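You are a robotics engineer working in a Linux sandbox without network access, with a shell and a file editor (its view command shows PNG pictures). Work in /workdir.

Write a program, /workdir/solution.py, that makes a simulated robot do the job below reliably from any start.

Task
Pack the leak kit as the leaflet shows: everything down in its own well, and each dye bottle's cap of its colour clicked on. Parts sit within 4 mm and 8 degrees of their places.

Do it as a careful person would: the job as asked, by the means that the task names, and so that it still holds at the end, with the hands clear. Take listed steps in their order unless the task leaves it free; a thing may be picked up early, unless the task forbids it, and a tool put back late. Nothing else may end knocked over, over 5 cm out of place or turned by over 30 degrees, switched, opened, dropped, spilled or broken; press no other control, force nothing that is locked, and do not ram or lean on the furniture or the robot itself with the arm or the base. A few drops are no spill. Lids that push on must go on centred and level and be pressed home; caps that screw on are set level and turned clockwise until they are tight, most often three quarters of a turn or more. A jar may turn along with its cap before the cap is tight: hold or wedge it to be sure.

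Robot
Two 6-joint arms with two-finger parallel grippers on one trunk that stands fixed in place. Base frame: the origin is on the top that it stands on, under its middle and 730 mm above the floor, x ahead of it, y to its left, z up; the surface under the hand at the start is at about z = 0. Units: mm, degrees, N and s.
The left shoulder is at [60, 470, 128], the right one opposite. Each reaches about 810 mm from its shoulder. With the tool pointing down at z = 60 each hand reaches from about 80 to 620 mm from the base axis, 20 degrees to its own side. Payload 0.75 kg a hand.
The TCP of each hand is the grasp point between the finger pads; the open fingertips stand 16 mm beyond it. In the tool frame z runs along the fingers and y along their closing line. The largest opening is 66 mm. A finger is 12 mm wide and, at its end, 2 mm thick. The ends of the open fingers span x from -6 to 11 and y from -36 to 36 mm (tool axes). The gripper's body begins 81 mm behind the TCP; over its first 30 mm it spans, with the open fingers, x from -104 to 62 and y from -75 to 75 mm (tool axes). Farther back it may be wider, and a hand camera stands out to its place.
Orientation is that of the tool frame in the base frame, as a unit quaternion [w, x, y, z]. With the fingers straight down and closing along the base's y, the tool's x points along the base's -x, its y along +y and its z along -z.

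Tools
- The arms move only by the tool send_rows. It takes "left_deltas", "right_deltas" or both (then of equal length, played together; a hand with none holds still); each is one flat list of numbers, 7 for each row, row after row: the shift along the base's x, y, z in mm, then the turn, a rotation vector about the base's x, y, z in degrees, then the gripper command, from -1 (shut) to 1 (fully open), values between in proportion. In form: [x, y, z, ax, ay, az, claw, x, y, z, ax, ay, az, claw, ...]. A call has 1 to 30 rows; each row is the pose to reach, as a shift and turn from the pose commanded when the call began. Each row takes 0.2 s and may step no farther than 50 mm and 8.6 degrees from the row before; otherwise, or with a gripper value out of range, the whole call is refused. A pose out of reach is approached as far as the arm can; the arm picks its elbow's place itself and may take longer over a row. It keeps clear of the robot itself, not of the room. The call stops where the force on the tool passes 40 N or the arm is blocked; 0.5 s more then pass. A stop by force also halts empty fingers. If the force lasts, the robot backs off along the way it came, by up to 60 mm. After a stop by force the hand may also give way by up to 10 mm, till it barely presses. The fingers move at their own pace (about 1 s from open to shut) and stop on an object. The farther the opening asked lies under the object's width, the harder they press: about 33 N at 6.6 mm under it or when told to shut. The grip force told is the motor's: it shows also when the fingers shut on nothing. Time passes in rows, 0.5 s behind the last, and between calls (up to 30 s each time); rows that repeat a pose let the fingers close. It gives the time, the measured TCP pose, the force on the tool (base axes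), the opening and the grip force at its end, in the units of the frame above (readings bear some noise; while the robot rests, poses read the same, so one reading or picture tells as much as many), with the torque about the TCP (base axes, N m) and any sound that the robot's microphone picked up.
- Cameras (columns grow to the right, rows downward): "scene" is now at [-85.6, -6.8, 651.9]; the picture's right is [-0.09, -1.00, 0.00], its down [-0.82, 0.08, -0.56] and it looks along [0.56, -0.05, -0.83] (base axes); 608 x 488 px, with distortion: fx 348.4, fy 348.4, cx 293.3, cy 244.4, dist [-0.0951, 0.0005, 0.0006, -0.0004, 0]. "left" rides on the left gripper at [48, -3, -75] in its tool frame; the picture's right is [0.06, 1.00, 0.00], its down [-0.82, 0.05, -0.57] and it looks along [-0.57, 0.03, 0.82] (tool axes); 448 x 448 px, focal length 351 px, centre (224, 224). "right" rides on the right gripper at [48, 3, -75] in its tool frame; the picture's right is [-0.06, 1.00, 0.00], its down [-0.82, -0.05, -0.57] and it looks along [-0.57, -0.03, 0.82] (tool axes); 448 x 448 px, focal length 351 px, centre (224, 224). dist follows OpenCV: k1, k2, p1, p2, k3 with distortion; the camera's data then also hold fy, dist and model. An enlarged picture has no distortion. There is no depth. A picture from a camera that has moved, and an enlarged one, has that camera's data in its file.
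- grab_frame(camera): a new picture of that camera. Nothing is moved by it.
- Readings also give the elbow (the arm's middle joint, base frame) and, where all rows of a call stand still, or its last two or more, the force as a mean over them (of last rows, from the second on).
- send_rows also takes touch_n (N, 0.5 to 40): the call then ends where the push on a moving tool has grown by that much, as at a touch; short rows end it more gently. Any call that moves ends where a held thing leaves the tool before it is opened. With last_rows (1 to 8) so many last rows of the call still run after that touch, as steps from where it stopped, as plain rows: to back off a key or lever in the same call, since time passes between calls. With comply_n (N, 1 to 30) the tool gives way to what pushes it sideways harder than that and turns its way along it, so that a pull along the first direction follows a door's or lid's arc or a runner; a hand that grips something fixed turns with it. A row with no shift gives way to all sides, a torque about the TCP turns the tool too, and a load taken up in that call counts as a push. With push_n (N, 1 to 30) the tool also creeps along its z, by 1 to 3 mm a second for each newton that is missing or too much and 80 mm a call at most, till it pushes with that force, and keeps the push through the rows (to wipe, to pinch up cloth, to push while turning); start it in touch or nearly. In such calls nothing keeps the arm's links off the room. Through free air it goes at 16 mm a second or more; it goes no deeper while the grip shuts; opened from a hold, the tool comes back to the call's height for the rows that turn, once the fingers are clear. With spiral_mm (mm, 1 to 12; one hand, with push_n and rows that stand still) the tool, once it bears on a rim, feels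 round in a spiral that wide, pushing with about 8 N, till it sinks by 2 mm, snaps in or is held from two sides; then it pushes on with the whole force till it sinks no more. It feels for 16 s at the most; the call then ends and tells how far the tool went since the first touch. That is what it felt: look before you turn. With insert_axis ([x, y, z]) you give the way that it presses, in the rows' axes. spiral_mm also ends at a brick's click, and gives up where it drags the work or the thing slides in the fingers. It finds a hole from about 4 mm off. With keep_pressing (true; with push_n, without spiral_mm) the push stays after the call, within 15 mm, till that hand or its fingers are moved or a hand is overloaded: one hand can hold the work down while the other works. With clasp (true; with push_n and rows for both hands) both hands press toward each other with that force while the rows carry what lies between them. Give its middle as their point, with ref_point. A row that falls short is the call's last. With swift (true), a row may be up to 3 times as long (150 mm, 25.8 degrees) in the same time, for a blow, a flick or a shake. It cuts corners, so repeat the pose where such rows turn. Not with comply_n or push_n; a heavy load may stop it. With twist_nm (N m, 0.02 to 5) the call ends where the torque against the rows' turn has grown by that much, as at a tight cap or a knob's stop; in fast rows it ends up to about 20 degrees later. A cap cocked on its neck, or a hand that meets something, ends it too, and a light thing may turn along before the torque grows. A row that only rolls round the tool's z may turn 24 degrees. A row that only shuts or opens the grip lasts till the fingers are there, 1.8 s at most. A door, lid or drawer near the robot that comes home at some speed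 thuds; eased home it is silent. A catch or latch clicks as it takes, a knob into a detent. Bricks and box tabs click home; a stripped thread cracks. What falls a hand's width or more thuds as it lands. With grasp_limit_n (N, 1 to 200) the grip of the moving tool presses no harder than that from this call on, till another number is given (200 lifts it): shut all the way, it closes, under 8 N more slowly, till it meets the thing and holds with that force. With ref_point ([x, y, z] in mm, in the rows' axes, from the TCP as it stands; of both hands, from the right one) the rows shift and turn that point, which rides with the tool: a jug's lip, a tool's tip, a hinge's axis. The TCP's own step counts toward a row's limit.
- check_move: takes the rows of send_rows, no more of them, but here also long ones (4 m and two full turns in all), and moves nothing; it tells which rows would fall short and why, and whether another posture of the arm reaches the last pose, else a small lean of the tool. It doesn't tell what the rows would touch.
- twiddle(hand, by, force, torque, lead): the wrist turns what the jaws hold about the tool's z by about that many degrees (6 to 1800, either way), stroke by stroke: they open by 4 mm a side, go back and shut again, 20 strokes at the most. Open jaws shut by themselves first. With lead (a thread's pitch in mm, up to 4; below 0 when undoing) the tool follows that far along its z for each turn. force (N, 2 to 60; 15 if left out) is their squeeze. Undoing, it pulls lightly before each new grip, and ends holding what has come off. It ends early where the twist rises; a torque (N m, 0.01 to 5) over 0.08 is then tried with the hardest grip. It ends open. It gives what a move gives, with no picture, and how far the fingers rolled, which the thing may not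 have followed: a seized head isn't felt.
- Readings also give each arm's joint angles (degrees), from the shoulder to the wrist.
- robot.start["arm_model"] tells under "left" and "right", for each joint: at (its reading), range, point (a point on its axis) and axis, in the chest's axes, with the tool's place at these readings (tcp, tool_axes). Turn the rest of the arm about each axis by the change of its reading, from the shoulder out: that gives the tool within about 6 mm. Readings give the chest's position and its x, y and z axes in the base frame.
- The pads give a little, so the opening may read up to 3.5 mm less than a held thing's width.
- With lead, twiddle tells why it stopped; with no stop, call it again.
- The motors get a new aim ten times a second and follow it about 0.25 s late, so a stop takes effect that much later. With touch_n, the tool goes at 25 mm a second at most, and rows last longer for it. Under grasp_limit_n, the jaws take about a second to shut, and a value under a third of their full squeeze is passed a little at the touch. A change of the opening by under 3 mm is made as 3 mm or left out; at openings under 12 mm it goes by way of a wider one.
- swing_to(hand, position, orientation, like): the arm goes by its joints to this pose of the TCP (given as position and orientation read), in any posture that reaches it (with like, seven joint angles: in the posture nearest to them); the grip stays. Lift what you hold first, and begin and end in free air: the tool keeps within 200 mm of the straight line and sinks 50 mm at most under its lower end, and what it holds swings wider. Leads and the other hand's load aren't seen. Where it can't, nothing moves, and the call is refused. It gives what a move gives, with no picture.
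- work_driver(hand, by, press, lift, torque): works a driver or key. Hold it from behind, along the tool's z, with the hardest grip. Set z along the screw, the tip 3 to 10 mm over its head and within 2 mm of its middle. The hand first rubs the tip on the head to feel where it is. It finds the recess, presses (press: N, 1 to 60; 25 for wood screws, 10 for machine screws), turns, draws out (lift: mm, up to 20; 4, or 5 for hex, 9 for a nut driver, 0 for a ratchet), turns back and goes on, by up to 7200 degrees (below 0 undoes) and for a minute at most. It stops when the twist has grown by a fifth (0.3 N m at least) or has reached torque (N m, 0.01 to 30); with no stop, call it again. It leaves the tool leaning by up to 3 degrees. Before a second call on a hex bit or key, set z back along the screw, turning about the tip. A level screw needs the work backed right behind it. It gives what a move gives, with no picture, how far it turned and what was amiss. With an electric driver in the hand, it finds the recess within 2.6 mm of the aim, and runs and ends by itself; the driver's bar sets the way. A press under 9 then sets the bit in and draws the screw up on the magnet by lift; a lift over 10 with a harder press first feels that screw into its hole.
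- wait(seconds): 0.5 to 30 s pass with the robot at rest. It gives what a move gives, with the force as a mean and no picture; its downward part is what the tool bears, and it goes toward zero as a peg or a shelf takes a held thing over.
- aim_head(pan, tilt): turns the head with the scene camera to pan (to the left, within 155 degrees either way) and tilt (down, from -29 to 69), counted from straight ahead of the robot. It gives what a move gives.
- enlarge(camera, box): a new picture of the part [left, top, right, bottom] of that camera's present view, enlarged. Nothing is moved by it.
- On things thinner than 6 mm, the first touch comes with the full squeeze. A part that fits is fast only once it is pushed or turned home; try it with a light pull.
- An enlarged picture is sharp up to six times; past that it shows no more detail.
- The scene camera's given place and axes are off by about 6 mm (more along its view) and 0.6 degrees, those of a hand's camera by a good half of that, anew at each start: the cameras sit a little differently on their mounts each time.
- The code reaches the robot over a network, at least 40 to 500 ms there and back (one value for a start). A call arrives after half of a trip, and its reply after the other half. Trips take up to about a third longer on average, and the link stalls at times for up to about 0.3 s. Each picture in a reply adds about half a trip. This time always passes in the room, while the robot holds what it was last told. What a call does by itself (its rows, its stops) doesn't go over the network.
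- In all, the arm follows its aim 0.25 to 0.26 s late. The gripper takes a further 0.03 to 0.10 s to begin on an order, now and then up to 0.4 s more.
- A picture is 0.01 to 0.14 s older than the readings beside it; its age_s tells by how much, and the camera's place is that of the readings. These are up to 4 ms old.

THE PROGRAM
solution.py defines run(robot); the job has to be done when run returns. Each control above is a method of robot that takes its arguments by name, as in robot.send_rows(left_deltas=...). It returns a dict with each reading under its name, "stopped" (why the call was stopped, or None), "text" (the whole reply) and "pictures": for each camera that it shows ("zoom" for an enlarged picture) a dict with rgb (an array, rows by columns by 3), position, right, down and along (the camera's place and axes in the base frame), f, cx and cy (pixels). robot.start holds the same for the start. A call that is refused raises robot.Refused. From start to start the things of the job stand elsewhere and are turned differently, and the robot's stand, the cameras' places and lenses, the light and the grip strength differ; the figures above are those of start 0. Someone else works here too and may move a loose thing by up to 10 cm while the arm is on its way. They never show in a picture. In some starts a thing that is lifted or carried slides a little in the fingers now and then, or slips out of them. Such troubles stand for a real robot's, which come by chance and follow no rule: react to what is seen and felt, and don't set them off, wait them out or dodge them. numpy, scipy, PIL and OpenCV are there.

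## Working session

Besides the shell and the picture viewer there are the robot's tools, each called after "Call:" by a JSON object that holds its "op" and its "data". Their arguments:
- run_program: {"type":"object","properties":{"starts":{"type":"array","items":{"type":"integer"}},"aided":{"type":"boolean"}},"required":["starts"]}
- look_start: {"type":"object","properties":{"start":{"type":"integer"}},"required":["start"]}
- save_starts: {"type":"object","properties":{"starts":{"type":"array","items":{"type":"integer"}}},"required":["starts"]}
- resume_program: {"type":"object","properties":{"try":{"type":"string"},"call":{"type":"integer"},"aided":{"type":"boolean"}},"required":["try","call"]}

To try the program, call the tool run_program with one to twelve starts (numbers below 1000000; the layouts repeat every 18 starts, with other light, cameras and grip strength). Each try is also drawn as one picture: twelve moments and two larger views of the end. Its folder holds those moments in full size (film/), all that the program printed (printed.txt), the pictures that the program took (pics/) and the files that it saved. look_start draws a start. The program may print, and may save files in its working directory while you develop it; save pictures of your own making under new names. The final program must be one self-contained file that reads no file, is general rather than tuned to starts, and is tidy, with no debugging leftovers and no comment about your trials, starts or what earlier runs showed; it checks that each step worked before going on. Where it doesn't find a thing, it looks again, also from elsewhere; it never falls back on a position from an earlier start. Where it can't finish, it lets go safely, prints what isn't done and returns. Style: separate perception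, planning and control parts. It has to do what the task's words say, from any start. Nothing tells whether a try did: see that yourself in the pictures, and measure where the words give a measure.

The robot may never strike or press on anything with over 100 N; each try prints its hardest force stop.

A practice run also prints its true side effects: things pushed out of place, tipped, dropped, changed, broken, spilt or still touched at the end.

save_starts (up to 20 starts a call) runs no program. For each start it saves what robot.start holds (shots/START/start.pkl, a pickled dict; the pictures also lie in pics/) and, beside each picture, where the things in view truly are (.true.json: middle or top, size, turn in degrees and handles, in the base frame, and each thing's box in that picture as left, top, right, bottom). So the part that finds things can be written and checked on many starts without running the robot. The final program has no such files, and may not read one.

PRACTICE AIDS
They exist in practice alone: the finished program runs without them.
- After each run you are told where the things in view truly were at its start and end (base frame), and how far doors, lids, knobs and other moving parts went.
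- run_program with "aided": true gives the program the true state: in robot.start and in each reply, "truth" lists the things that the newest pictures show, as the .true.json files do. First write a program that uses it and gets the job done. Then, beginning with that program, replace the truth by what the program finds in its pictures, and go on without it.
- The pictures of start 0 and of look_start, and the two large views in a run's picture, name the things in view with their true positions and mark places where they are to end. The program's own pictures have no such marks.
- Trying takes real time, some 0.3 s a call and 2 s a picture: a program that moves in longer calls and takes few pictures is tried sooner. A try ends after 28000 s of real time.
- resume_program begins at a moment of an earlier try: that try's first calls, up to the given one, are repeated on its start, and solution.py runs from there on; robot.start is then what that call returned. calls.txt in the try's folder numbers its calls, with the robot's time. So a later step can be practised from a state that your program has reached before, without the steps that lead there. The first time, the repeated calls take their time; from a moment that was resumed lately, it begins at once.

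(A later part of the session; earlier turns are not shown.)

```bash
cd /workdir && cat src/a_geom.py src/b_solids.py src/c_kit.py
```

```text
from contextlib import suppress

import cv2
import numpy as np
from scipy.sparse.csgraph import dijkstra
from scipy.spatial.transform import Rotation

# ======================================================================================
# Geometry: poses are 4 x 4 matrices, lengths mm, angles degrees
# ======================================================================================

X, Y, Z = np.eye(3)
DOWN = np.diag([-1., 1, -1])


def rot(vector):
    return Rotation.from_rotvec(np.radians(np.asarray(vector, float))).as_matrix()


def about(axis, degrees):
    """Rotation matrices round one of the three axes, for an array of angles."""
    a = np.radians(degrees)
    i, j = (axis + 1) % 3, (axis + 2) % 3
    out = np.zeros(np.shape(a) + (3, 3))
    out[..., axis, axis] = 1
    out[..., i, i] = out[..., j, j] = np.cos(a)
    out[..., j, i], out[..., i, j] = np.sin(a), -np.sin(a)
    return out


def rotvec(matrix):
    return np.degrees(Rotation.from_matrix(matrix[..., :3, :3]).as_rotvec())


def pose(position=(0, 0, 0), turn=np.eye(3)):
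    position, turn = np.asarray(position, float), np.asarray(turn, float)
    out = np.zeros(np.broadcast_shapes(position.shape[:-1], turn.shape[:-2]) + (4, 4))
    out[..., :3, :3], out[..., :3, 3], out[..., 3, 3] = turn, position, 1
    return out


def inverse(T):
    back = np.swapaxes(T[..., :3, :3], -1, -2)
    return pose(-(back @ T[..., :3, 3:])[..., 0], back)


def apply(T, points):
    return np.asarray(points, float) @ np.swapaxes(T[..., :3, :3], -1, -2) + T[..., None, :3, 3]


def shifted(T, shift):
    return pose(T[..., :3, 3] + shift, T[..., :3, :3])


def turned(T, turn, about):
    """T turned about a point that is given in the same frame as T."""
    return pose(about + turn @ (T[:3, 3] - about), turn @ T[:3, :3])


def spin(axis, degrees):
    return pose(turn=about(axis, degrees))


def twist(six):
    return pose(six[:3], rot(six[3:]))


def difference(A, B):
    """The shift and the turn (rotation vector) from pose B to pose A."""
    return np.concatenate([A[..., :3, 3] - B[..., :3, 3], rotvec(A @ inverse(B))], -1)


def grid(xs, ys):
    return np.stack(np.meshgrid(xs, ys), -1).astype(float)


def unit(v):
    return v / (np.linalg.norm(v, axis=-1, keepdims=True) + 1e-12)


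def wrap(angle, period=360):
    return (angle + period / 2) % period - period / 2


def angle_between(a, b):
    return np.degrees(np.arccos(np.clip((unit(a) * unit(b)).sum(-1), -1, 1)))


def swing(a, b):
    """The least rotation that takes direction a to direction b."""
    return rot(unit(np.cross(a, b)) * angle_between(a, b))


def heading(v):
    return np.degrees(np.arctan2(v[1], v[0]))


# ======================================================================================
# Shapes: convex solids that can be hit by rays and that know their edges
# ======================================================================================

PAINTS = {
    'yellow': (200, 155, 35), 'floor': (185, 145, 38), 'rubber': (38, 33, 26), 'steel': (150, 141, 122),
    'brass': (165, 120, 42), 'white': (215, 203, 178), 'grey': (135, 131, 122), 'purple': (105, 72, 116),
    'zinc': (88, 84, 68), 'dial': (238, 230, 198), 'orange': (175, 80, 32), 'foam': (87, 82, 76),
    'wall': (36, 32, 25), 'mat': (145, 145, 122), 'table': (218, 176, 116), 'wood': (160, 125, 78),
    'stop': (100, 62, 34), 'card': (170, 160, 136), 'finger': (42, 38, 32), 'unknown': (177, 148, 106),
    'carton': (185, 172, 146),
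    'red': (185, 52, 40), 'red ring': (205, 90, 77), 'red bore': (55, 7, 4),
    'green': (70, 132, 40), 'green ring': (119, 195, 84), 'green bore': (15, 45, 6),
    'blue': (62, 96, 148), 'blue ring': (85, 122, 178), 'blue bore': (12, 24, 48)}
PAINT = {name: k for k, name in enumerate(PAINTS)}


def outline(corners, spacing, least=2):
    """Points along a closed polygon, with the direction of its sides."""
    points, ways = [], []
    for a, b in zip(corners, np.roll(corners, -1, 0)):
        n = max(least, int(np.linalg.norm(b - a) / spacing))
        points.append(a + (b - a) * (np.arange(n)[:, None] + .5) / n)
        ways.append(np.tile(unit(b - a), (n, 1)))
    return np.vstack(points), np.vstack(ways)


def circle(radius, z, spacing, centre=(0, 0)):
    a = np.linspace(0, 2 * np.pi, max(16, int(2 * np.pi * radius / spacing)), endpoint=False)
    points = np.c_[centre[0] + radius * np.cos(a), centre[1] + radius * np.sin(a), np.full(len(a), z)]
    return points, np.c_[-np.sin(a), np.cos(a), 0 * a]


def joined(curves):
    return tuple(np.vstack(column) for column in zip(*curves))


class Convex:
    """A convex solid: the space behind all of its planes."""

    def set_planes(self, normals, offsets, place, paint):
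        self.place, self.paint = place, PAINT[paint]
        self.normals = (normals @ place[:3, :3].T).astype(np.float32)
        self.offsets = (offsets + self.normals @ place[:3, 3]).astype(np.float32)

    def placed(self, curve):
        return apply(self.place, curve[0]), curve[1] @ self.place[:3, :3].T

    def hit(self, origin, rays):
        """How far each ray goes till it enters the solid (inf if it misses), and the paint met there."""
        rate = self.normals @ rays.T.astype(np.float32)
        rate[np.abs(rate) < 1e-9] = 1e-9
        t = (self.offsets - self.normals @ origin.astype(np.float32))[:, None] / rate
        enter, leave = np.where(rate < 0, t, -np.inf).max(0), np.where(rate > 0, t, np.inf).min(0)
        return np.where((enter < leave) & (enter > 0), enter, np.inf), self.paint

    def edges(self, eye):
        return self.creases

    def distance(self, points):
        """How far the points lie outside, never more than they truly do."""
        return (self.normals @ points.T - self.offsets[:, None]).max(0)


class Prism(Convex):
    """A solid between two convex polygons with corresponding corners."""

    def __init__(self, lower, upper, paint, place=np.eye(4), spacing=2.5):
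        lower, upper = np.array(lower, float), np.array(upper, float)
        sides = [np.array([lower[k - 1], lower[k], upper[k], upper[k - 1]]) for k in range(len(lower))]
        faces, middle = [lower, upper] + sides, np.vstack([lower, upper]).mean(0)
        normals = np.array([unit(np.cross(f - f.mean(0), np.roll(f, -1, 0) - f.mean(0)).sum(0)) for f in faces])
        centres = np.array([f.mean(0) for f in faces])
        normals *= np.sign(((centres - middle) * normals).sum(1))[:, None]
        self.set_planes(normals, (normals * centres).sum(1), place, paint)
        uprights = [[part[:len(part) // 2] for part in outline(np.array(ends), spacing)] for ends in zip(lower, upper)]
        self.creases = self.placed(joined([outline(lower, spacing), outline(upper, spacing)] + uprights))


def block(xs, ys, zs, paint, place=np.eye(4), spacing=2.5):
    ring = [(xs[0], ys[0]), (xs[1], ys[0]), (xs[1], ys[1]), (xs[0], ys[1])]
    return Prism([(*c, zs[0]) for c in ring], [(*c, zs[1]) for c in ring], paint, place, spacing)


class Pebble(Convex):
    """A block with rounded edges, round the origin of its place."""

    def __init__(self, half, radius, paint, place):
        self.core, self.radius = np.array(half) - radius, radius
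        normals = unit(np.delete(np.array(np.meshgrid(*[(-1., 0, 1)] * 3)).reshape(3, -1).T, 13, 0))
        self.set_planes(normals, np.abs(normals) @ self.core + radius, place, paint)
        self.creases = block(*np.outer(half, (-1, 1)), paint, place).creases

    def edges(self, eye):
        """The line where the surface turns away from the eye."""
        normals = circle(1, 0, 1)[0] @ swing(Z, (eye - self.place[:3, 3]) @ self.place[:3, :3]).T
        points, ways = outline(np.sign(normals) * self.core + self.radius * normals, 1.5, 1)
        return self.placed((points, ways))


class Cone(Convex):
    """A cylinder or cut-off cone round the z axis of its place."""

    def __init__(self, r0, z0, r1, z1, paint, place=np.eye(4), spacing=2.):
        self.r0, self.z0, self.z1, self.slope = r0, z0, z1, (r1 - r0) / (z1 - z0)
        a = np.linspace(0, 2 * np.pi, 24, endpoint=False)
        normals = np.vstack([np.c_[np.cos(a), np.sin(a), np.full(24, -self.slope)], -Z, Z])
        self.set_planes(normals, np.r_[np.full(24, r0 - self.slope * z0), -z0, z1], place, paint)
        self.creases = self.placed(joined([circle(r0, z0, spacing), circle(r1, z1, spacing)]))
        n = max(1, int((z1 - z0) / spacing))
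        self.levels = z0 + (z1 - z0) * (np.arange(n) + .5) / n

    def edges(self, eye):
        """The two rims, and the two lines where the side turns away from the eye."""
        eye = (eye - self.place[:3, 3]) @ self.place[:3, :3]
        cosine = (self.r0 + self.slope * (eye[2] - self.z0)) / (np.hypot(*eye[:2]) + 1e-9)
        if abs(cosine) >= 1:
            return self.creases
        curves, r = [self.creases], self.r0 + self.slope * (self.levels - self.z0)
        for a in np.arctan2(eye[1], eye[0]) + np.array([-1, 1]) * np.arccos(cosine):
            way = unit(np.array([self.slope * np.cos(a), self.slope * np.sin(a), 1]))
            curves.append(self.placed((np.c_[r * np.cos(a), r * np.sin(a), self.levels], np.tile(way, (len(r), 1)))))
        return joined(curves)

    def distance(self, points):
        x, y, z = ((points - self.place[:3, 3]) @ self.place[:3, :3]).T
        side = np.hypot(x, y) - self.r0 - self.slope * (np.clip(z, self.z0, self.z1) - self.z0)
        side, end = side / np.hypot(1, self.slope * (side > 0)), np.maximum(self.z0 - z, z - self.z1)
        return np.hypot(np.maximum(side, 0), np.maximum(end, 0)) + np.minimum(np.maximum(side, end), 0)


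class Cup(Cone):
    """A cylinder that is open at the end z1, with a floor at the given level."""

    def __init__(self, radius, z0, z1, paint, bore, level, floor, place=np.eye(4)):
        super().__init__(radius, z0, radius, z1, paint, place)
        self.bore, self.level, self.floor = bore, level, PAINT[floor]
        self.creases = joined([self.creases] + [self.placed(circle(bore, z, 2.)) for z in (z1, level)])

    def hit(self, origin, rays):
        t, paint = super().hit(origin, rays)
        origin, rays = (origin - self.place[:3, 3]) @ self.place[:3, :3], rays @ self.place[:3, :3]
        mouth, bottom = ((z - origin[2]) / np.minimum(rays[:, 2], -1e-9) for z in (self.z1, self.level))
        enters, lands = (np.linalg.norm(origin[:2] + s[:, None] * rays[:, :2], axis=1) < self.bore for s in (mouth, bottom))
        enters &= mouth > 0
        return np.where(enters, np.where(lands, bottom, (mouth + bottom) / 2), t), np.where(enters & lands, self.floor, paint)


class Squashed:
    """A solid that is pressed out of shape by an affine map."""

    def __init__(self, solid, warp):
        self.solid, self.warp, self.back = solid, warp, np.linalg.inv(warp)
        self.creases = self.warped(solid.creases)

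    def warped(self, curve):
        return apply(self.warp, curve[0]), curve[1] @ self.warp[:3, :3].T

    def edges(self, eye):
        return self.warped(self.solid.edges(apply(self.back, [eye])[0]))

    def hit(self, origin, rays):
        return self.solid.hit(apply(self.back, [origin])[0], rays @ self.back[:3, :3].T)


def lathe(profile, place=np.eye(4), spacing=2.):
    """A turned shape from (radius, height, paint) corners; the paint is that of the stretch below a corner."""
    return [Cone(a[0], a[1], b[0], b[1], b[2], place, spacing) for a, b in zip(profile, profile[1:]) if b[1] > a[1]]


class Well:
    """A round (size: radius) or square-cornered (size: half sides) cut in the foam."""

    def __init__(self, x, y, size, depth, ring=None):
        self.centre, self.size, self.depth, self.ring = np.array([x, y], float), np.array(size, float), depth, ring

    def holds(self, xy):
        if self.size.ndim:
            return (np.abs(xy - self.centre) < self.size).all(-1)
        return np.linalg.norm(xy - self.centre, axis=-1) < self.size

    def rim(self, z, spacing=3.):
        if not self.size.ndim:
            return circle(self.size, z, spacing, self.centre)
        corners = self.centre + self.size * np.array([(-1, -1), (1, -1), (1, 1), (-1, 1)])
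        return outline(np.c_[corners, np.full(4, z)], spacing)


class Foam:
    """The foam of the case, its top at z = 0, with its wells and the coloured rings round some of them."""

    def __init__(self, half, wells, ring):
        self.half, self.wells, self.ring = np.array(half), wells, ring
        curves = [well.rim(z) for well in wells for z in (0, -well.depth)]
        curves += [circle(r, 0, 3., well.centre) for well in wells if well.ring for r in ring]
        self.creases = joined(curves + [Well(0, 0, half, 0).rim(0, 6.)])

    def edges(self, eye):
        return self.creases

    def distance(self, points):
        return np.maximum(points[:, 2], (np.abs(points[:, :2]) - self.half).max(1))

    def hit(self, origin, rays):
        fall = np.minimum(rays[:, 2], -1e-9)

        def meet(z):
            t = (z - origin[2]) / fall
            return t, origin[:2] + t[:, None] * rays[:, :2]

        t, top = meet(0)
        met = (np.abs(top) < self.half).all(1) & (t > 0)
        level, paint = t.copy(), np.full(len(rays), PAINT['foam'])
        for depth in {well.depth for well in self.wells}:
            group = [well for well in self.wells if well.depth == depth]
            deep, low = meet(-depth)
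            opening = np.any([well.holds(top) for well in group], 0)
            paint[opening] = PAINT['wall']
            share = np.zeros(len(rays))
            inside = opening.copy()
            for s in np.linspace(0, 1, 7)[1:]:
                inside[inside] = np.any([well.holds((top + s * (low - top))[inside]) for well in group], 0)
                share[inside] = s
            paint[inside] = PAINT['floor']
            t[opening] += (share * (deep - level))[opening]
        for well in self.wells:
            if well.ring:
                r = np.linalg.norm(top - well.centre, axis=1)
                paint[(r > self.ring[0]) & (r < self.ring[1])] = PAINT[well.ring + ' ring']
        return np.where(met, t, np.inf), paint


class Shape:
    """Solids that move as one."""

    def __init__(self, solids):
        self.solids = solids
        points = np.vstack([solid.creases[0] for solid in solids])
        self.low, self.high = points.min(0), points.max(0)
        self.middle = (self.low + self.high) / 2
        self.corners = np.array(np.meshgrid(*zip(self.low, self.high))).reshape(3, -1).T
        self.reach = np.linalg.norm(points - self.middle, axis=1).max() + 1

    def edges(self, eye):
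        return joined([solid.edges(eye) for solid in self.solids])

    def distance(self, points, enough):
        """How far the points lie outside; beyond enough it is only known that they do."""
        gap = np.maximum(self.low - points, points - self.high).max(1)
        near = np.flatnonzero(gap < enough)
        if len(near):
            gap[near] = np.min([solid.distance(points[near]) for solid in self.solids], 0)
< truncated lines 350-408 >
...est bung': Well(-61.5, -117, 27, 16), 'wide bung': Well(-61.5, -51, 22, 16), 'narrow bung': Well(-61.5, 5, 18, 16),
    'narrowest bung': Well(-61.5, 53, 14.5, 16), 'bell': Well(-61.5, 115, 24, 14),
    'green bottle': Well(3.5, -125, 15, 20, 'green'), 'red bottle': Well(3.5, -75, 15, 20, 'red'),
    'blue bottle': Well(3.5, -25, 15, 20, 'blue'), 'gauge': Well(3.5, 33, 27, 13), 'stem': Well(3.5, 65.4, (8.4, 20), 13),
    'pack': Well(3.5, 123, (22, 15), 15.6), 'torch': Well(63.5, -85, (13.1, 53.6), 10.7),
    'long rod': Well(50.5, 70, (8.1, 67.3), 5.7), 'short rod': Well(80.5, 70, (8.1, 45.3), 5.7)}
CRADLE_X, CRADLE_TOP, CRADLES = 172, 7, {'torch': (-140, 39, 12), 'long rod': (15, 49.5, 7), 'short rod': (170, 33, 7)}
FOAM = Foam((98.3, 155), list(WELLS.values()), (17.05, 21.25))


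def case_shape():
    """The case, from the middle of its foam's top."""
    (a, b), wall, heights = FOAM.half, 3.9, (MAT_TOP - FOAM_TOP, 3.9)
    sides = [((a, a + wall), (-b - wall, b + wall)), ((-a, a), (b, b + wall))]
    return Shape([FOAM] + [block(xs, ys, heights, 'orange', spin(2, turn), 6) for xs, ys in sides for turn in (0, 180)])


def fixture_shapes():
    """The mat, the table, the stops round the case and the cradles of the rods and the torch, in the case's frame."""
    floor, mat = pose(-FOAM_TOP * Z), pose((MAT_TOP - FOAM_TOP) * Z)
    stops = [((102.5, 112), (126, 156)), ((102.5, 112), (-156, -126)), ((-15, 15), (159, 169))]
    shapes = [Shape([block(*MAT_SPAN.T, (0, MAT_TOP), 'mat', floor, 8)]),
              Shape([block((-900, MAT_SPAN[1, 0]), (-900, 900), (-30, 0), 'table', floor, 200)]),
              Shape([block(xs, ys, (0, 9), 'stop', mat @ spin(2, turn)) for xs, ys in stops for turn in (0, 180)])]
    for y, span, r in CRADLES.values():
        pieces = [((-r - 4.5, r + 4.5), (0, CRADLE_TOP))] + [((x, x + 4), (CRADLE_TOP, r + 10)) for x in (r + .5, -r - 4.5)]
        shapes.append(Shape([block(xs, (-4, 4), zs, 'wood', mat @ pose([CRADLE_X, y + end, 0]))
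                             for xs, zs in pieces for end in (-span, span)]))
    return shapes


def leaflet_shape():
    """The leaflet on its stand, from the middle of the stand's underside; it faces along x."""
    board = block((-4, 0), (-210, 210), (0, 300), 'white', pose([96, 0, 5]) @ spin(1, -30), 8)
    struts = [Prism(*[[(-84, y + d, 4), (90, y + d, 4), (-29, y + d, 213)] for d in (-2, 2)], 'card', spacing=8)
              for y in (-126, 126)]
    return Shape([block((-96.5, 96.5), (-210, 210), (0, 4), 'card', spacing=8), board] + struts)


class Grasps:
    """Ways to hold a part: the tool's poses in the part's frame, the widths between the fingers, and their costs."""

    def __init__(self, poses, widths, costs):
        self.poses, self.widths, self.costs = poses, widths, costs
        self.openings, self.releases = (np.minimum(widths + spare, Gripper.FULL_OPENING) for spare in (11, 8))

    def __getitem__(self, index):
        return Grasps(self.poses[index], self.widths[index], self.costs[index])


def pinch(spot, width, azimuths, pitches, bites, cost=0., frame=np.eye(3)):
    """Grasps that close on a spot of a part: along the y axis of a frame turned by each azimuth round its z, the
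    tool coming down that z and then pitched round the closing line; bite is how far the tips pass the spot."""
    azimuth, pitch, bite = (a.ravel() for a in np.meshgrid(azimuths, pitches, bites))
    poses = pose(spot, frame @ about(2, azimuth) @ about(1, pitch) @ DOWN) @ pose(np.outer(bite, Z) - Gripper.TIP)
    return poses, np.full(len(bite), float(width)), cost + .5 * (max(bites) - bite)


class Part:
    """A loose part, built round the z axis of its frame.

    rests: its poses on a level ground, the usual one first, and so many of them steady; spins: the turns that change
    nothing about it; seat: its pose when packed, in the frame of the case or (a cap) of its bottle; depth: how far it
    goes in there; play: how far off it still goes in; drop: how far above its seat it may be let go, which is nothing
    for a tight fit; squeeze: the grip's force; homes: where it is kept; drab: whether its colours are common ones.
    """

    def __init__(self, name, solids, rests, spins, pinches, seat, depth, play, drop, squeeze, steady=1, usual=1,
                 homes=(), drab=False, winged=False, bottle=None):
        self.name, self.shape, self.spins, self.pose, self.last = name, Shape(solids), spins, None, None
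        self.seat, self.depth, self.play, self.drop, self.squeeze = seat, depth, play, drop, squeeze
        self.winged, self.bottle, self.tight, self.clicked = winged, bottle, not drop, False
        rims = np.vstack([solid.creases[0] for solid in solids])
        self.skin = rims[np.unique(np.round(rims / 7), axis=0, return_index=True)[1]]
        self.middle = self.shape.middle * Z
        self.rests = [pose(turn=turn) @ pose(-self.middle) for turn in rests]
        self.rests = [shifted(rest, -apply(rest, rims)[:, 2].min() * Z) for rest in self.rests]
        self.steady, self.usual, self.homes, self.drab, self.packed = self.rests[:steady], usual, homes, drab, False
        self.grasps = self.fitting(Grasps(*(np.concatenate(column) for column in zip(*pinches))))

    def fitting(self, grasps):
        touching = apply(grasps.poses, Gripper.fingers(grasps.widths + 1))
        return grasps[self.shape.distance(touching.reshape(-1, 3), 1).reshape(len(touching), -1).min(1) > 0]

    def skewed_grasps(self):
        """The grasps, and the same turned a little about the fingertips."""
        skews = np.array([(x, 0, z) for x in pitches(20) for z in pitches(24, 12)], float)
        tip = pose(Gripper.TIP - 4 * Z)
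        poses = self.grasps.poses[:, None] @ tip @ pose(turn=rot(skews)) @ inverse(tip)
        sizes = np.linalg.norm(skews, axis=1)
        widths = (self.grasps.widths[:, None] + 11 * np.sin(np.radians(sizes))) / np.cos(np.radians(sizes))
        grasps = Grasps(poses.reshape(-1, 4, 4), widths.ravel(), (self.grasps.costs[:, None] + sizes / 5).ravel())
        return self.fitting(grasps[grasps.widths < Gripper.FULL_OPENING - 6])

    def squashed(self, hold, share):
        """The shape when the fingers press it to a share of its width; hold is its pose in the tool frame."""
        warp = inverse(hold) @ np.diag([1, share, 1, 1]) @ hold
        return Shape([Squashed(solid, warp) for solid in self.shape.solids])

    @property
    def round(self):
        return len(self.spins) > 2

    def headings(self, rest, step):
        """The turns about the vertical that make a difference to the part when it rests so."""
        upright = abs(rest[2, 2]) > .99
        return np.arange(0, 360 / len(self.spins) - 1 if upright else 360, step)

    def centre(self):
        return apply(self.pose, [self.middle])[0]

    def nearest(self, T, like):
        """Of the poses that come to the same as T, the one nearest to another pose."""
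        if self.round:
            return pose(T[:3, 3], swing(like[:3, 2], T[:3, 2]) @ like[:3, :3])
        return max(T @ self.spins, key=lambda same: np.trace(same[:3, :3].T @ like[:3, :3]))


UPRIGHT, LYING = np.eye(3), about(1, 90)
ROUND, HALF_TURN, NO_TURN = (spin(2, np.arange(0, 360, step)) for step in (15, 180, 360))
HALF_CIRCLE, CIRCLE = np.arange(0, 180, 15), np.arange(0, 360, 15)


def pitches(most, step=10):
    return np.arange(-most, most + 1, step)


def seat_in(name, turn=np.eye(3), offset=(0, 0, 0)):
    well = WELLS[name]
    depth = well.depth + 2.1  # the cut goes on a little into the yellow layer
    return pose(np.r_[well.centre, -depth] + offset, turn), depth


def bung(name, radius, wing):
    plate = radius - 1.5
    solids = lathe([(plate - 4, 0, ''), (plate - 4, 2.4, 'rubber'), (plate, 2.4, ''), (plate, 5.7, 'yellow'),
                    (radius, 7.7, 'rubber'), (radius, 22, 'rubber'), (plate, 24, 'rubber'), (plate, 27.3, 'yellow'),
                    (8.5, 27.3, ''), (8.5, 41, 'yellow'), (4.95, 41, ''), (4.95, 50, 'steel')])
    solids.append(Pebble((wing, 4, 7.3), 2.5, 'yellow', pose(40.9 * Z)))
    pinches = [pinch(37 * Z, 17, [0], pitches(130), [6]),
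               pinch(18 * Z, 2 * radius, HALF_CIRCLE, pitches(120, 15), [4], 2.5)]
    rests = [UPRIGHT] + [LYING @ about(2, roll) for roll in (0, 45, 90, 135)]
    return Part(name, solids, rests, HALF_TURN, pinches, *seat_in(name, about(2, 90)), 2.3, 0, 14, winged=True)


def bell():
    solids = lathe([(20, 0, ''), (23, 4.5, 'grey'), (23, 19.6, 'grey'), (8.9, 34.5, 'grey'), (7.9, 34.5, ''), (7.9, 52.3, 'brass')])
    pinches = [pinch(44 * Z, 15.9, [0], pitches(130), [7]), pinch(16 * Z, 46, [0], pitches(120), [4], 4)]
    return Part('bell', solids, [UPRIGHT, LYING, about(1, 122)], ROUND, pinches, *seat_in('bell'), 2.3, 6, 25, drab=True)


def gauge():
    marks = [(-135, -3, 18, .5, 22)] + [(-135 - 54 * k, 17.5, 21.5, .38, 21.4) for k in range(1, 6)]
    solids = lathe([(22, 0, ''), (22, 4, 'zinc'), (24.7, 4, ''), (24.7, 20, 'zinc')])
    solids += [Cup(25.75, 20, 25.2, 'zinc', 23.15, 21.3, 'dial'), block((20, 38), (-6.55, 6.55), (3.7, 16.8), 'brass'),
               Cone(6.1, 38, 6.1, 49.5, 'brass', pose(10.3 * Z, LYING))]
    solids += [block((r0, r1), (-half, half), (21.3, top), 'rubber', spin(2, turn), 1.5) for turn, r0, r1, half, top in marks]
    pinches = [pinch(19.5 * Z, 51.2, np.r_[pitches(45, 15), 180 + pitches(45, 15)], pitches(120), [5.5])]
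    rests = [UPRIGHT, about(0, 90), about(0, -90), about(1, -90), about(0, 180)]
    return Part('gauge', solids, rests, NO_TURN, pinches, *seat_in('gauge', about(2, 90)), 1.5, 6, 30, drab=True)


def pack():
    pinches = [pinch(27 * Z, 28, [90], pitches(130), [9]), pinch(27 * Z, 42, [0], pitches(130), [9], .5)]
    solids = [block((-13.85, 13.85), (-20.7, 20.7), zs, paint) for zs, paint in (((0, 35.9), 'carton'), ((35.9, 36), 'white'))]
    return Part('pack', solids, [UPRIGHT, LYING, about(0, 90)], HALF_TURN, pinches, *seat_in('pack', about(2, 90)), 1, 6, 7, drab=True)


def stick(name, profile, squeeze):
    """A rod or the torch."""
    radius, half = max(p[0] for p in profile), profile[-1][1]
    pinches = [pinch(off * Z, 2 * radius, [0], np.r_[90 + pitches(70), -90 + pitches(70)], [4, 7], abs(off) / 8)
               for off in half * np.array([-.4, -.2, 0, .2, .4])]
    along, cradle = about(0, -90), (CRADLE_X, CRADLES[name][0], MAT_TOP - FOAM_TOP + CRADLE_TOP + radius)
    return Part(name, lathe(profile), [LYING], ROUND, pinches, *seat_in(name, along, radius * Z), 1.2, 9, squeeze,
                homes=[pose(cradle, along)])


def rod(name, half):
    ends = [-half, -.715 * half - 5.85, -.715 * half + 5.85, .715 * half - 5.85, .715 * half + 5.85, half]
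    return stick(name, [(7.05, z, 'steel' if k % 2 else 'brass') for k, z in enumerate(ends)], 30)


def bottle(colour):
    solids = lathe([(12.7, 0, ''), (14.2, 1.6, colour), (14.2, 26, colour), (14.2, 46.3, 'white'), (14.2, 51, colour),
                    (8.3, 57.4, colour), (4.95, 57.4, ''), (4.95, 70.5, 'white'), (2.6, 72.3, 'white')])
    pinches = [pinch(40 * Z, 28.2, [0], pitches(140), [9])]
    return Part(colour + ' bottle', solids, [UPRIGHT, LYING], ROUND, pinches, *seat_in(colour + ' bottle'), 1.8, 6, 15, usual=2)


def cap(colour, its_bottle):
    solids = lathe([(9.7, 2, ''), (9.7, 21.5, colour), (7.2, 24, colour)]) + [
        Cup(9.7, -2, 0, colour, 6, -1.9, colour + ' bore', spin(0, 180))]
    pinches = [pinch(13 * Z, 19.4, [0], pitches(170), [4, 6.5]), pinch(12 * Z, 24, [0], [0], [4, 6.5], 2, about(0, 90)),
               pinch(12 * Z, 24, [0], [0], [4, 6.5], 2, about(0, -90))]
    return Part(colour + ' cap', solids, [LYING, UPRIGHT, about(0, 180)], ROUND, pinches, pose(57.4 * Z), 15, 1.8, 0, 30, steady=2,
                bottle=its_bottle)


def kit():
    """The parts, grouped by the steps of the leaflet."""
    bottles = {colour: bottle(colour) for colour in ('blue', 'red', 'green')}
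    torch = stick('torch', [(10.7, -52, ''), (11.95, -50.7, 'purple'), (11.95, 50.7, 'purple'), (10.7, 52, 'purple')], 25)
    return [[bung('widest bung', 26, 18.75), bung('wide bung', 21, 18.75), bung('narrow bung', 17, 18.75),
             bung('narrowest bung', 13.5, 15.3)], [pack(), gauge(), bell()], [rod('long rod', 66), rod('short rod', 44), torch],
            list(bottles.values()), [cap(colour, b) for colour, b in bottles.items()]]


class World:
    """Where everything is believed to be."""

    def __init__(self):
        self.steps = kit()
        self.parts = [part for step in self.steps for part in step]
        self.case_shape, self.fixtures, self.leaflet_shape = case_shape(), fixture_shapes(), leaflet_shape()
        self.case = self.leaflet = None

    def bodies(self, *left_out):
        """The shapes with their poses."""
        fixed = [(shape, self.case) for shape in [self.case_shape] + self.fixtures] + [(self.leaflet_shape, self.leaflet)]
        return [(shape, T) for shape, T in fixed + [(part.shape, part.pose) for part in self.parts]
                if T is not None and not any(shape is other for other in left_out)]

    def level(self, xy):
        """The height of the foam, the mat or the table at these places."""
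        local = (np.asarray(xy) - self.case[:2, 3]) @ self.case[:2, :2]
        on_mat = ((local > MAT_SPAN[0]) & (local < MAT_SPAN[1])).all(-1)
        return np.where((np.abs(local) < FOAM.half + 4).all(-1), FOAM_TOP, MAT_TOP * on_mat)

    def seat(self, part):
        return (part.bottle.pose if part.bottle else self.case) @ part.seat

    def offset(self, part):
        """The shift of a part's middle from its seat, and its turn."""
        return difference(part.pose @ pose(part.middle), part.nearest(self.seat(part), part.pose) @ pose(part.middle))

    def near_seat(self, part, sideways, height, angle):
        offset = self.offset(part)
        return np.linalg.norm(offset[:2]) < sideways and offset[2] < height and np.linalg.norm(offset[3:]) < angle

    def seated(self, part):
        return self.near_seat(part, 3, 2.7, 6) and (part.bottle is None or part.clicked)

    def lodged(self, part):
        """Whether a tight part is so far in that it had better be pressed on than pulled out."""
        return part.tight and self.near_seat(part, 5, part.depth - 6, 25)

    def lose(self, part):
        part.last, part.pose, part.packed = part.pose, None, False

    def missing(self):
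        return [part for part in self.parts if part.pose is None]

    def ground(self, everywhere):
        """A fine grid of the places where a part may be: round the case, or also in it and far off."""
        local = grid(range(-330 if everywhere else -230, 234, 4), range(-560, 561, 4)).reshape(-1, 2)
        places = apply(self.case, np.insert(local[everywhere | (np.abs(local) > FOAM.half + 10).any(1)], 2, 0, 1))
        places[:, 2] = self.level(places[:, :2])
        return places[(np.abs(apply(inverse(self.leaflet), places)[:, :2]) > self.leaflet_shape.high[:2] + 3).any(1)]
```

```bash
cd /workdir && tail -n 22 src/b_solids.py && head -n 45 src/c_kit.py && cat src/d_vision.py
```

```text
        """How far the points lie outside; beyond enough it is only known that they do."""
        gap = np.maximum(self.low - points, points - self.high).max(1)
        near = np.flatnonzero(gap < enough)
        if len(near):
            gap[near] = np.min([solid.distance(points[near]) for solid in self.solids], 0)
        return gap


def cast(bodies, origin, rays):
    """For each ray the distance to the first of the (shape, pose) bodies that it meets, the paint, and which body."""
    depth = np.full(len(rays), np.inf)
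    paint, which = np.full(len(rays), PAINT['unknown']), np.full(len(rays), -1)
    for k, (shape, T) in enumerate(bodies):
        start, ways = (origin - T[:3, 3]) @ T[:3, :3], rays @ T[:3, :3]
        to_middle = shape.middle - start
        near = np.flatnonzero(to_middle @ to_middle - (ways @ to_middle) ** 2 < shape.reach ** 2)
        for solid in shape.solids if len(near) else ():
            t, met = solid.hit(start, ways[near])
            first = t < depth[near]
            index = near[first]
            depth[index], paint[index], which[index] = t[first], met[first] if np.ndim(met) else met, k
    return depth, paint, which


# ======================================================================================
# The kit: the gripper, the case with its wells, the parts and the ways to hold them
# ======================================================================================

class Gripper:
    """The gripper's build, in the tool frame."""

    FULL_OPENING = 66.
    TIP = np.array([2.5, 0, 15.5])
    SECTIONS = np.array([  # a finger at a level z: from x to x, and its inner and outer face beyond half the opening
        [15.5, -3, 8.5, 0, 2], [9, -5, 10.3, .6, 5], [1, -8, 12.3, 1.3, 9], [-9, -12, 15, 2.2, 13.5],
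        [-20, -16, 18, 3.2, 18.5], [-32, -20, 22, 4.3, 24], [-46, -26, 28, 5.5, 29], [-62, -23, 25, 6, 30]])
    BALLS = np.array(  # rail, cameras, motor and wrist as (x, y, z, radius with a margin)
        [[x, y, z, 8] for x in (-18, 20) for y in np.linspace(-72, 72, 7) for z in (-81, -97)]
        + [[52, 0, -84, 18], [-12, 0, -118, 32], [0, 0, -160, 44], [0, 0, -200, 48]]
        + [[x, y, z, 20] for x, z in ((-76, -122), (-100, -113)) for y in (-9, 9)], float)

    @classmethod
    def fingers(cls, opening):
        """Points on the fingers' edges, for one opening or an array of them."""
        z, x0, x1, inner, outer = cls.SECTIONS.T
        one = np.vstack([np.c_[x, y, z] for x in (x0, x1) for y in (inner, outer)] + [np.c_[(x0 + x1) / 2, outer, z]])
        one = one + np.multiply.outer(np.asarray(opening) / 2, Y)[..., None, :]
        return np.concatenate([one, one * (1, -1, 1)], -2)

    @classmethod
    def shape(cls, opening):
        """What the fingers may hide from a camera."""
        def ring(section, side):
            z, x0, x1, inner, outer = section + [.7, -1.2, 1.2, -.4, 1.5]
            return [(x, side * (opening / 2 + y), z) for x, y in ((x0, inner), (x1, inner), (x1, outer), (x0, outer))]
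        levels = cls.SECTIONS[[0, 5, 6, 7]]
        return Shape([Prism(ring(a, side), ring(b, side), 'finger', spacing=30)
                      for side in (1, -1) for a, b in zip(levels, levels[1:])])


FOAM_TOP, MAT_TOP = 42., 12.
MAT_SPAN = np.array([[-128., -420], [232, 420]])
WELLS = {
    'widest bung': Well(-61.5, -117, 27, 16), 'wide bung': Well(-61.5, -51, 22, 16), 'narrow bung': Well(-61.5, 5, 18, 16),
    'narrowest bung': Well(-61.5, 53, 14.5, 16), 'bell': Well(-61.5, 115, 24, 14),
    'green bottle': Well(3.5, -125, 15, 20, 'green'), 'red bottle': Well(3.5, -75, 15, 20, 'red'),
    'blue bottle': Well(3.5, -25, 15, 20, 'blue'), 'gauge': Well(3.5, 33, 27, 13), 'stem': Well(3.5, 65.4, (8.4, 20), 13),


# ======================================================================================
# Perception: pictures, and fitting shapes to their edges
# ======================================================================================

def tones(rgb):
    """Colours as (red against green, yellow against blue, brightness), all blind to the light's strength."""
    log = np.log(np.asarray(rgb, np.float32) + 20)
    return log @ np.array([[.9, .45, .2], [-.9, .45, .2], [0, -.9, .2]], np.float32)


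PAINT_TONES = tones(list(PAINTS.values()))
PALE, SHINY = (np.isin(list(PAINTS), names) for names in (['white', 'card', 'carton', 'unknown'], ['steel', 'grey', 'zinc']))


class View:
    """A picture without distortion, and the pose of its camera (x right, y down, z along the view)."""

    def __init__(self, picture, place=None):
        self.rgb, self.f = picture['rgb'], picture['f']
        self.centre = np.array([picture['cx'], picture['cy']]) - .5
        self.size = np.array(self.rgb.shape[1::-1])
        if place is None:
            axes = np.array([picture[k] for k in ('right', 'down', 'along')]).T
            place = pose(picture['position'], Rotation.from_matrix(axes).as_matrix())
        self.place = place
        self.smooth = cv2.GaussianBlur(self.rgb.astype(np.float32), (0, 0), .7)
        self.tones = np.dstack([tones(self.smooth), np.clip((self.smooth[..., 1] - 215) / 25, 0, 1)])  # the last is glare

    @property
    def eye(self):
        return self.place[:3, 3]

    def project(self, points):
        local = (np.asarray(points, float) - self.eye) @ self.place[:3, :3]
        return local[..., :2] / np.maximum(local[..., 2:], 1e-3) * self.f + self.centre

    def rays(self, pixels):
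        flat = (np.asarray(pixels, float) - self.centre) / self.f
        return unit(np.concatenate([flat, np.ones_like(flat[..., :1])], -1)) @ self.place[:3, :3].T

    def off_centre(self, points):
        return np.abs(self.project(points) / self.size - .5).max(-1)

    def shows(self, pixels, margin=3):
        return ((pixels > margin) & (pixels < self.size - 1 - margin)).all(-1)


def sample(image, pixels):
    pixels = pixels.astype(np.float32)
    return cv2.remap(image, pixels[..., 0], pixels[..., 1], cv2.INTER_LINEAR, borderMode=cv2.BORDER_REPLICATE)


class Contour:
    """The edges of a shape that should show in a view, each with the change of tone expected across it."""

    def __init__(self, view, shape, T, around, most=700):
        self.view = view
        points, ways = shape.edges((view.eye - T[:3, 3]) @ T[:3, :3])
        keep = np.flatnonzero(view.shows(view.project(apply(T, points))))
        keep = keep[::len(keep) // (2 * most) + 1]
        self.points, self.ways = points[keep], ways[keep]
        pixels, normals, scale = self.project(T)
        step = normals * np.maximum(.45 * scale, 1.1)[:, None]
        depth, paint, which = (a.reshape(2, -1) for a in cast(
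            [(shape, T)] + around, view.eye, view.rays(np.vstack([pixels - step, pixels + step]))))
        beyond = depth - np.linalg.norm(apply(T, self.points) - view.eye, axis=1)
        slack = 4 + 5 * np.maximum(.45, 1.1 / scale)
        seen = ((np.abs(beyond) < slack) & (which == 0)).any(0) & ((beyond > -slack) | (which == 0)).all(0)
        change = PAINT_TONES[paint[1]] - PAINT_TONES[paint[0]]
        seen &= (paint != PAINT['finger']).all(0)
        faint = (paint == PAINT['yellow']).all(0) & (np.ptp(np.minimum(beyond, 99), axis=0) > 6)
        alike = (np.linalg.norm(change[:, :2], axis=1) < .35) & (paint[0] != paint[1])
        fickle = faint | alike & (SHINY[paint].any(0) | PALE[paint].any(0) & (np.abs(change[:, 2]) < .33))
        seen &= fickle | (np.linalg.norm(change, axis=1) > .12)
        self.points, self.ways, self.change = self.points[seen], self.ways[seen], change[seen]
        self.fickle, self.faint = fickle[seen], faint[seen]

    def project(self, T):
        """Where the edge points fall, the edges' normals there, and pixels per mm."""
        world = apply(T, self.points)
        pixels = self.view.project(world)
        along = unit(self.view.project(world + .1 * self.ways @ T[:3, :3].T) - pixels)
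        return pixels, along[:, ::-1] * (1, -1), self.view.f / np.linalg.norm(world - self.view.eye, axis=1)

    def strength(self, pixels, normals, offsets):
        """How well the picture's change of tone matches the expected one, at these offsets across each edge."""
        line = pixels[:, None] + normals[:, None] * offsets[:, None]
        along, across = 1.2 * normals[:, None, ::-1] * (1, -1), 1.2 * normals[:, None]
        sides = [sum(sample(self.view.tones, line + k * along + side * across) for k in (-1, 1)) / 2 for side in (1, -1)]
        change, glare = (sides[0] - sides[1])[..., :3], np.maximum(*sides)[..., 3]
        expected = np.linalg.norm(self.change, axis=1)[:, None]
        match, size = np.maximum((change * self.change[:, None]).sum(-1) / (expected + 1e-6), 0), np.linalg.norm(change, axis=-1)
        foreseen = match ** 3 / (size ** 2 + 1e-6) / (.15 + .3 * expected)
        return np.where(self.fickle[:, None], size / .2, np.maximum(foreseen, glare * np.minimum(size / .2, .5)))

    def excused(self, T):
        """Which edges may well not show: the faint ones, and those with glare on both sides."""
        pixels, normals, _ = self.project(T)
        glare = sample(self.view.tones, pixels[:, None] + normals[:, None] * np.array([[-3], [3]]))[..., 3]
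        return self.faint | (glare.min(1) > .7)

    def search(self, T, reach):
        """The picture's edge next to each expected one: where it lies, and how far it can be trusted."""
        pixels, normals, scale = self.project(T)
        span = float(np.clip(reach * np.median(scale), 2.5, 70))
        offsets = np.linspace(-span, span, 2 * int(min(span, 30) + 1) + 1)
        strength = self.strength(pixels, normals, offsets)
        peak = (strength[:, 1:-1] >= strength[:, :-2]) & (strength[:, 1:-1] >= strength[:, 2:])
        liking = np.sqrt(strength[:, 1:-1]) * peak * np.exp(-(offsets[1:-1] / span) ** 2 * .7)
        best, rows = liking.argmax(1) + 1, np.arange(len(pixels))
        found = pixels + normals * offsets[best][:, None]
        close = np.linspace(-2.5, 2.5, 11)
        for _ in range(2):
            colours = sample(self.view.smooth, found[:, None] + normals[:, None] * close[:, None])
            rise = np.maximum((np.diff(colours, axis=1) * (colours[:, -2] - colours[:, 1])[:, None]).sum(-1), 0) ** 2
            found = found + normals * (rise @ (close[1:] - .25) / (rise.sum(1) + 1e-6))[:, None]
        return found, np.clip((strength[rows, best] - .08) / .3, 0, 1) * peak.any(1) * self.view.shows(found)

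    def slopes(self, T, pivot):
        """By how many mm each edge moves across itself with a shift (mm) and a turn (degrees) about pivot."""
        _, normals, scale = self.project(T)
        world = apply(T, self.points)
        local = (world - self.view.eye) @ self.view.place[:3, :3]
        slope = np.c_[normals, -(normals * local[:, :2]).sum(1) / local[:, 2]] * self.view.f / local[:, 2:]
        slope = slope @ self.view.place[:3, :3].T / scale[:, None]
        return np.c_[slope, np.radians(np.cross(world - pivot, slope))]

    def errors(self, T, found):
        """Distances (mm) to the found edges, and pixels per mm."""
        pixels, normals, scale = self.project(T)
        return ((found - pixels) * normals).sum(1) / scale, scale

    def ballot(self, T, pivot, reach):
        """A function that tells, for many small moves, how many edges then fall within some slack of the picture's."""
        pixels, normals, scale = self.project(T)
        half = int(np.clip(1.5 * reach * np.median(scale) / 1.3, 5, 70))
        table = np.minimum(self.strength(pixels, normals, 1.3 * np.arange(-half, half + 1)) / .5, 1).astype(np.float32)
        table, rows = np.pad(table, ((0, 0), (1, 1))), np.arange(len(table))
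        slopes = (self.slopes(T, pivot) * scale[:, None] / 1.3).T.astype(np.float32)

        def count(moves, slack):
            span = 2 * int(slack * np.median(scale) / 1.3) + 1
            soft = cv2.blur(cv2.dilate(table, np.ones((1, span), np.uint8)), (span + 2, 1))
            return soft[rows, np.clip(moves.astype(np.float32) @ slopes + half + 1.5, 0, 2 * half + 2).astype(np.int32)].sum(1)
        return count


class Fit:
    """A shape's pose, fitted to the edges in some views.

    spread is the doubt about the guess: three shifts (mm) and three turns (degrees) in the axes of the views' frame,
    or their covariance. quality is the share of the expected edges that the pictures bear out.
    """

    SCATTER = np.random.default_rng(0).normal(size=(900, 6)) * (np.arange(900) > 0)[:, None]

    def __init__(self, views, shape, guess, around, spread, reach=4., pivot=None, most=700):
        self.views, self.shape, self.around, self.pivot = views, shape, around, shape.middle if pivot is None else pivot
        self.pose, self.quality, self.count, self.expected = guess, 0., 0, 0
        covariance = np.diag(np.square(spread, dtype=float)) if np.ndim(spread) == 1 else spread
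        self.information = np.linalg.inv(covariance)
        if reach > 2 and self.trace(160):
            self.vote(covariance, reach)
        self.refine(guess, self.information, [r for r in (4.5, 3) if r < reach / 2.5] + [2, 1.3, .8, .6], most)

    def centre(self):
        return apply(self.pose, [self.pivot])[0]

    def move(self, step):
        self.pose = shifted(turned(self.pose, rot(step[3:]), self.centre()), step[:3])

    def trace(self, most):
        self.contours = [c for c in (Contour(v, self.shape, self.pose, self.around, most) for v in self.views) if len(c.points)]
        return sum(len(c.points) for c in self.contours) >= 12

    def vote(self, covariance, reach):
        """Tries many moves, ever closer round the best ones, and takes the one that the most edges agree with."""
        ballots = [c.ballot(self.pose, self.centre(), reach) for c in self.contours]
        slopes = np.vstack([c.slopes(self.pose, self.centre()) for c in self.contours])
        scatter = self.SCATTER @ np.linalg.cholesky(covariance).T
        scatter *= min(1, .6 * reach / (scatter @ slopes.T).std())
        moves = scatter
        for shrink in (.45, .2, .08):
            votes = sum(count(moves, shrink * reach / 3) for count in ballots) / len(slopes)
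            votes -= .012 * ((moves @ self.information) * moves).sum(1)
            best = moves[np.argsort(-votes)[:10]]
            moves = np.resize(best, scatter.shape) + shrink * scatter
        self.move(best[0])

    def refine(self, guess, prior, reaches, most):
        """Least squares on the nearest edges, looking ever less far for them."""
        for k, reach in enumerate(reaches):
            if k % 2 == 0 and not self.trace(most):
                return
            found, trust = zip(*[c.search(self.pose, reach) for c in self.contours])
            trust = np.concatenate(trust)
            slope = np.vstack([c.slopes(self.pose, self.centre()) for c in self.contours])
            for _ in range(3):
                error, scale = np.hstack([c.errors(self.pose, at) for c, at in zip(self.contours, found)])
                width = np.maximum(.3 * reach, .6 / scale)
                weight = trust / (1 + (error / width) ** 2) ** 2 / (3 * width) ** 2
                self.information = prior + (slope.T * weight) @ slope
                strayed = np.r_[self.centre() - apply(guess, [self.pivot])[0], rotvec(self.pose @ inverse(guess))]
                self.move(np.linalg.solve(self.information, (slope.T * weight) @ error - prior @ strayed))
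        self.good = (trust > .25) & (np.abs(error) < np.maximum(.45, 1.2 / scale))
        self.count = int(self.good.sum())
        self.expected = int((self.good | ~np.concatenate([c.excused(self.pose) for c in self.contours])).sum())
        self.quality = self.count / max(self.expected, 12)

    @property
    def merit(self):
        return 2 * self.count - self.expected
```

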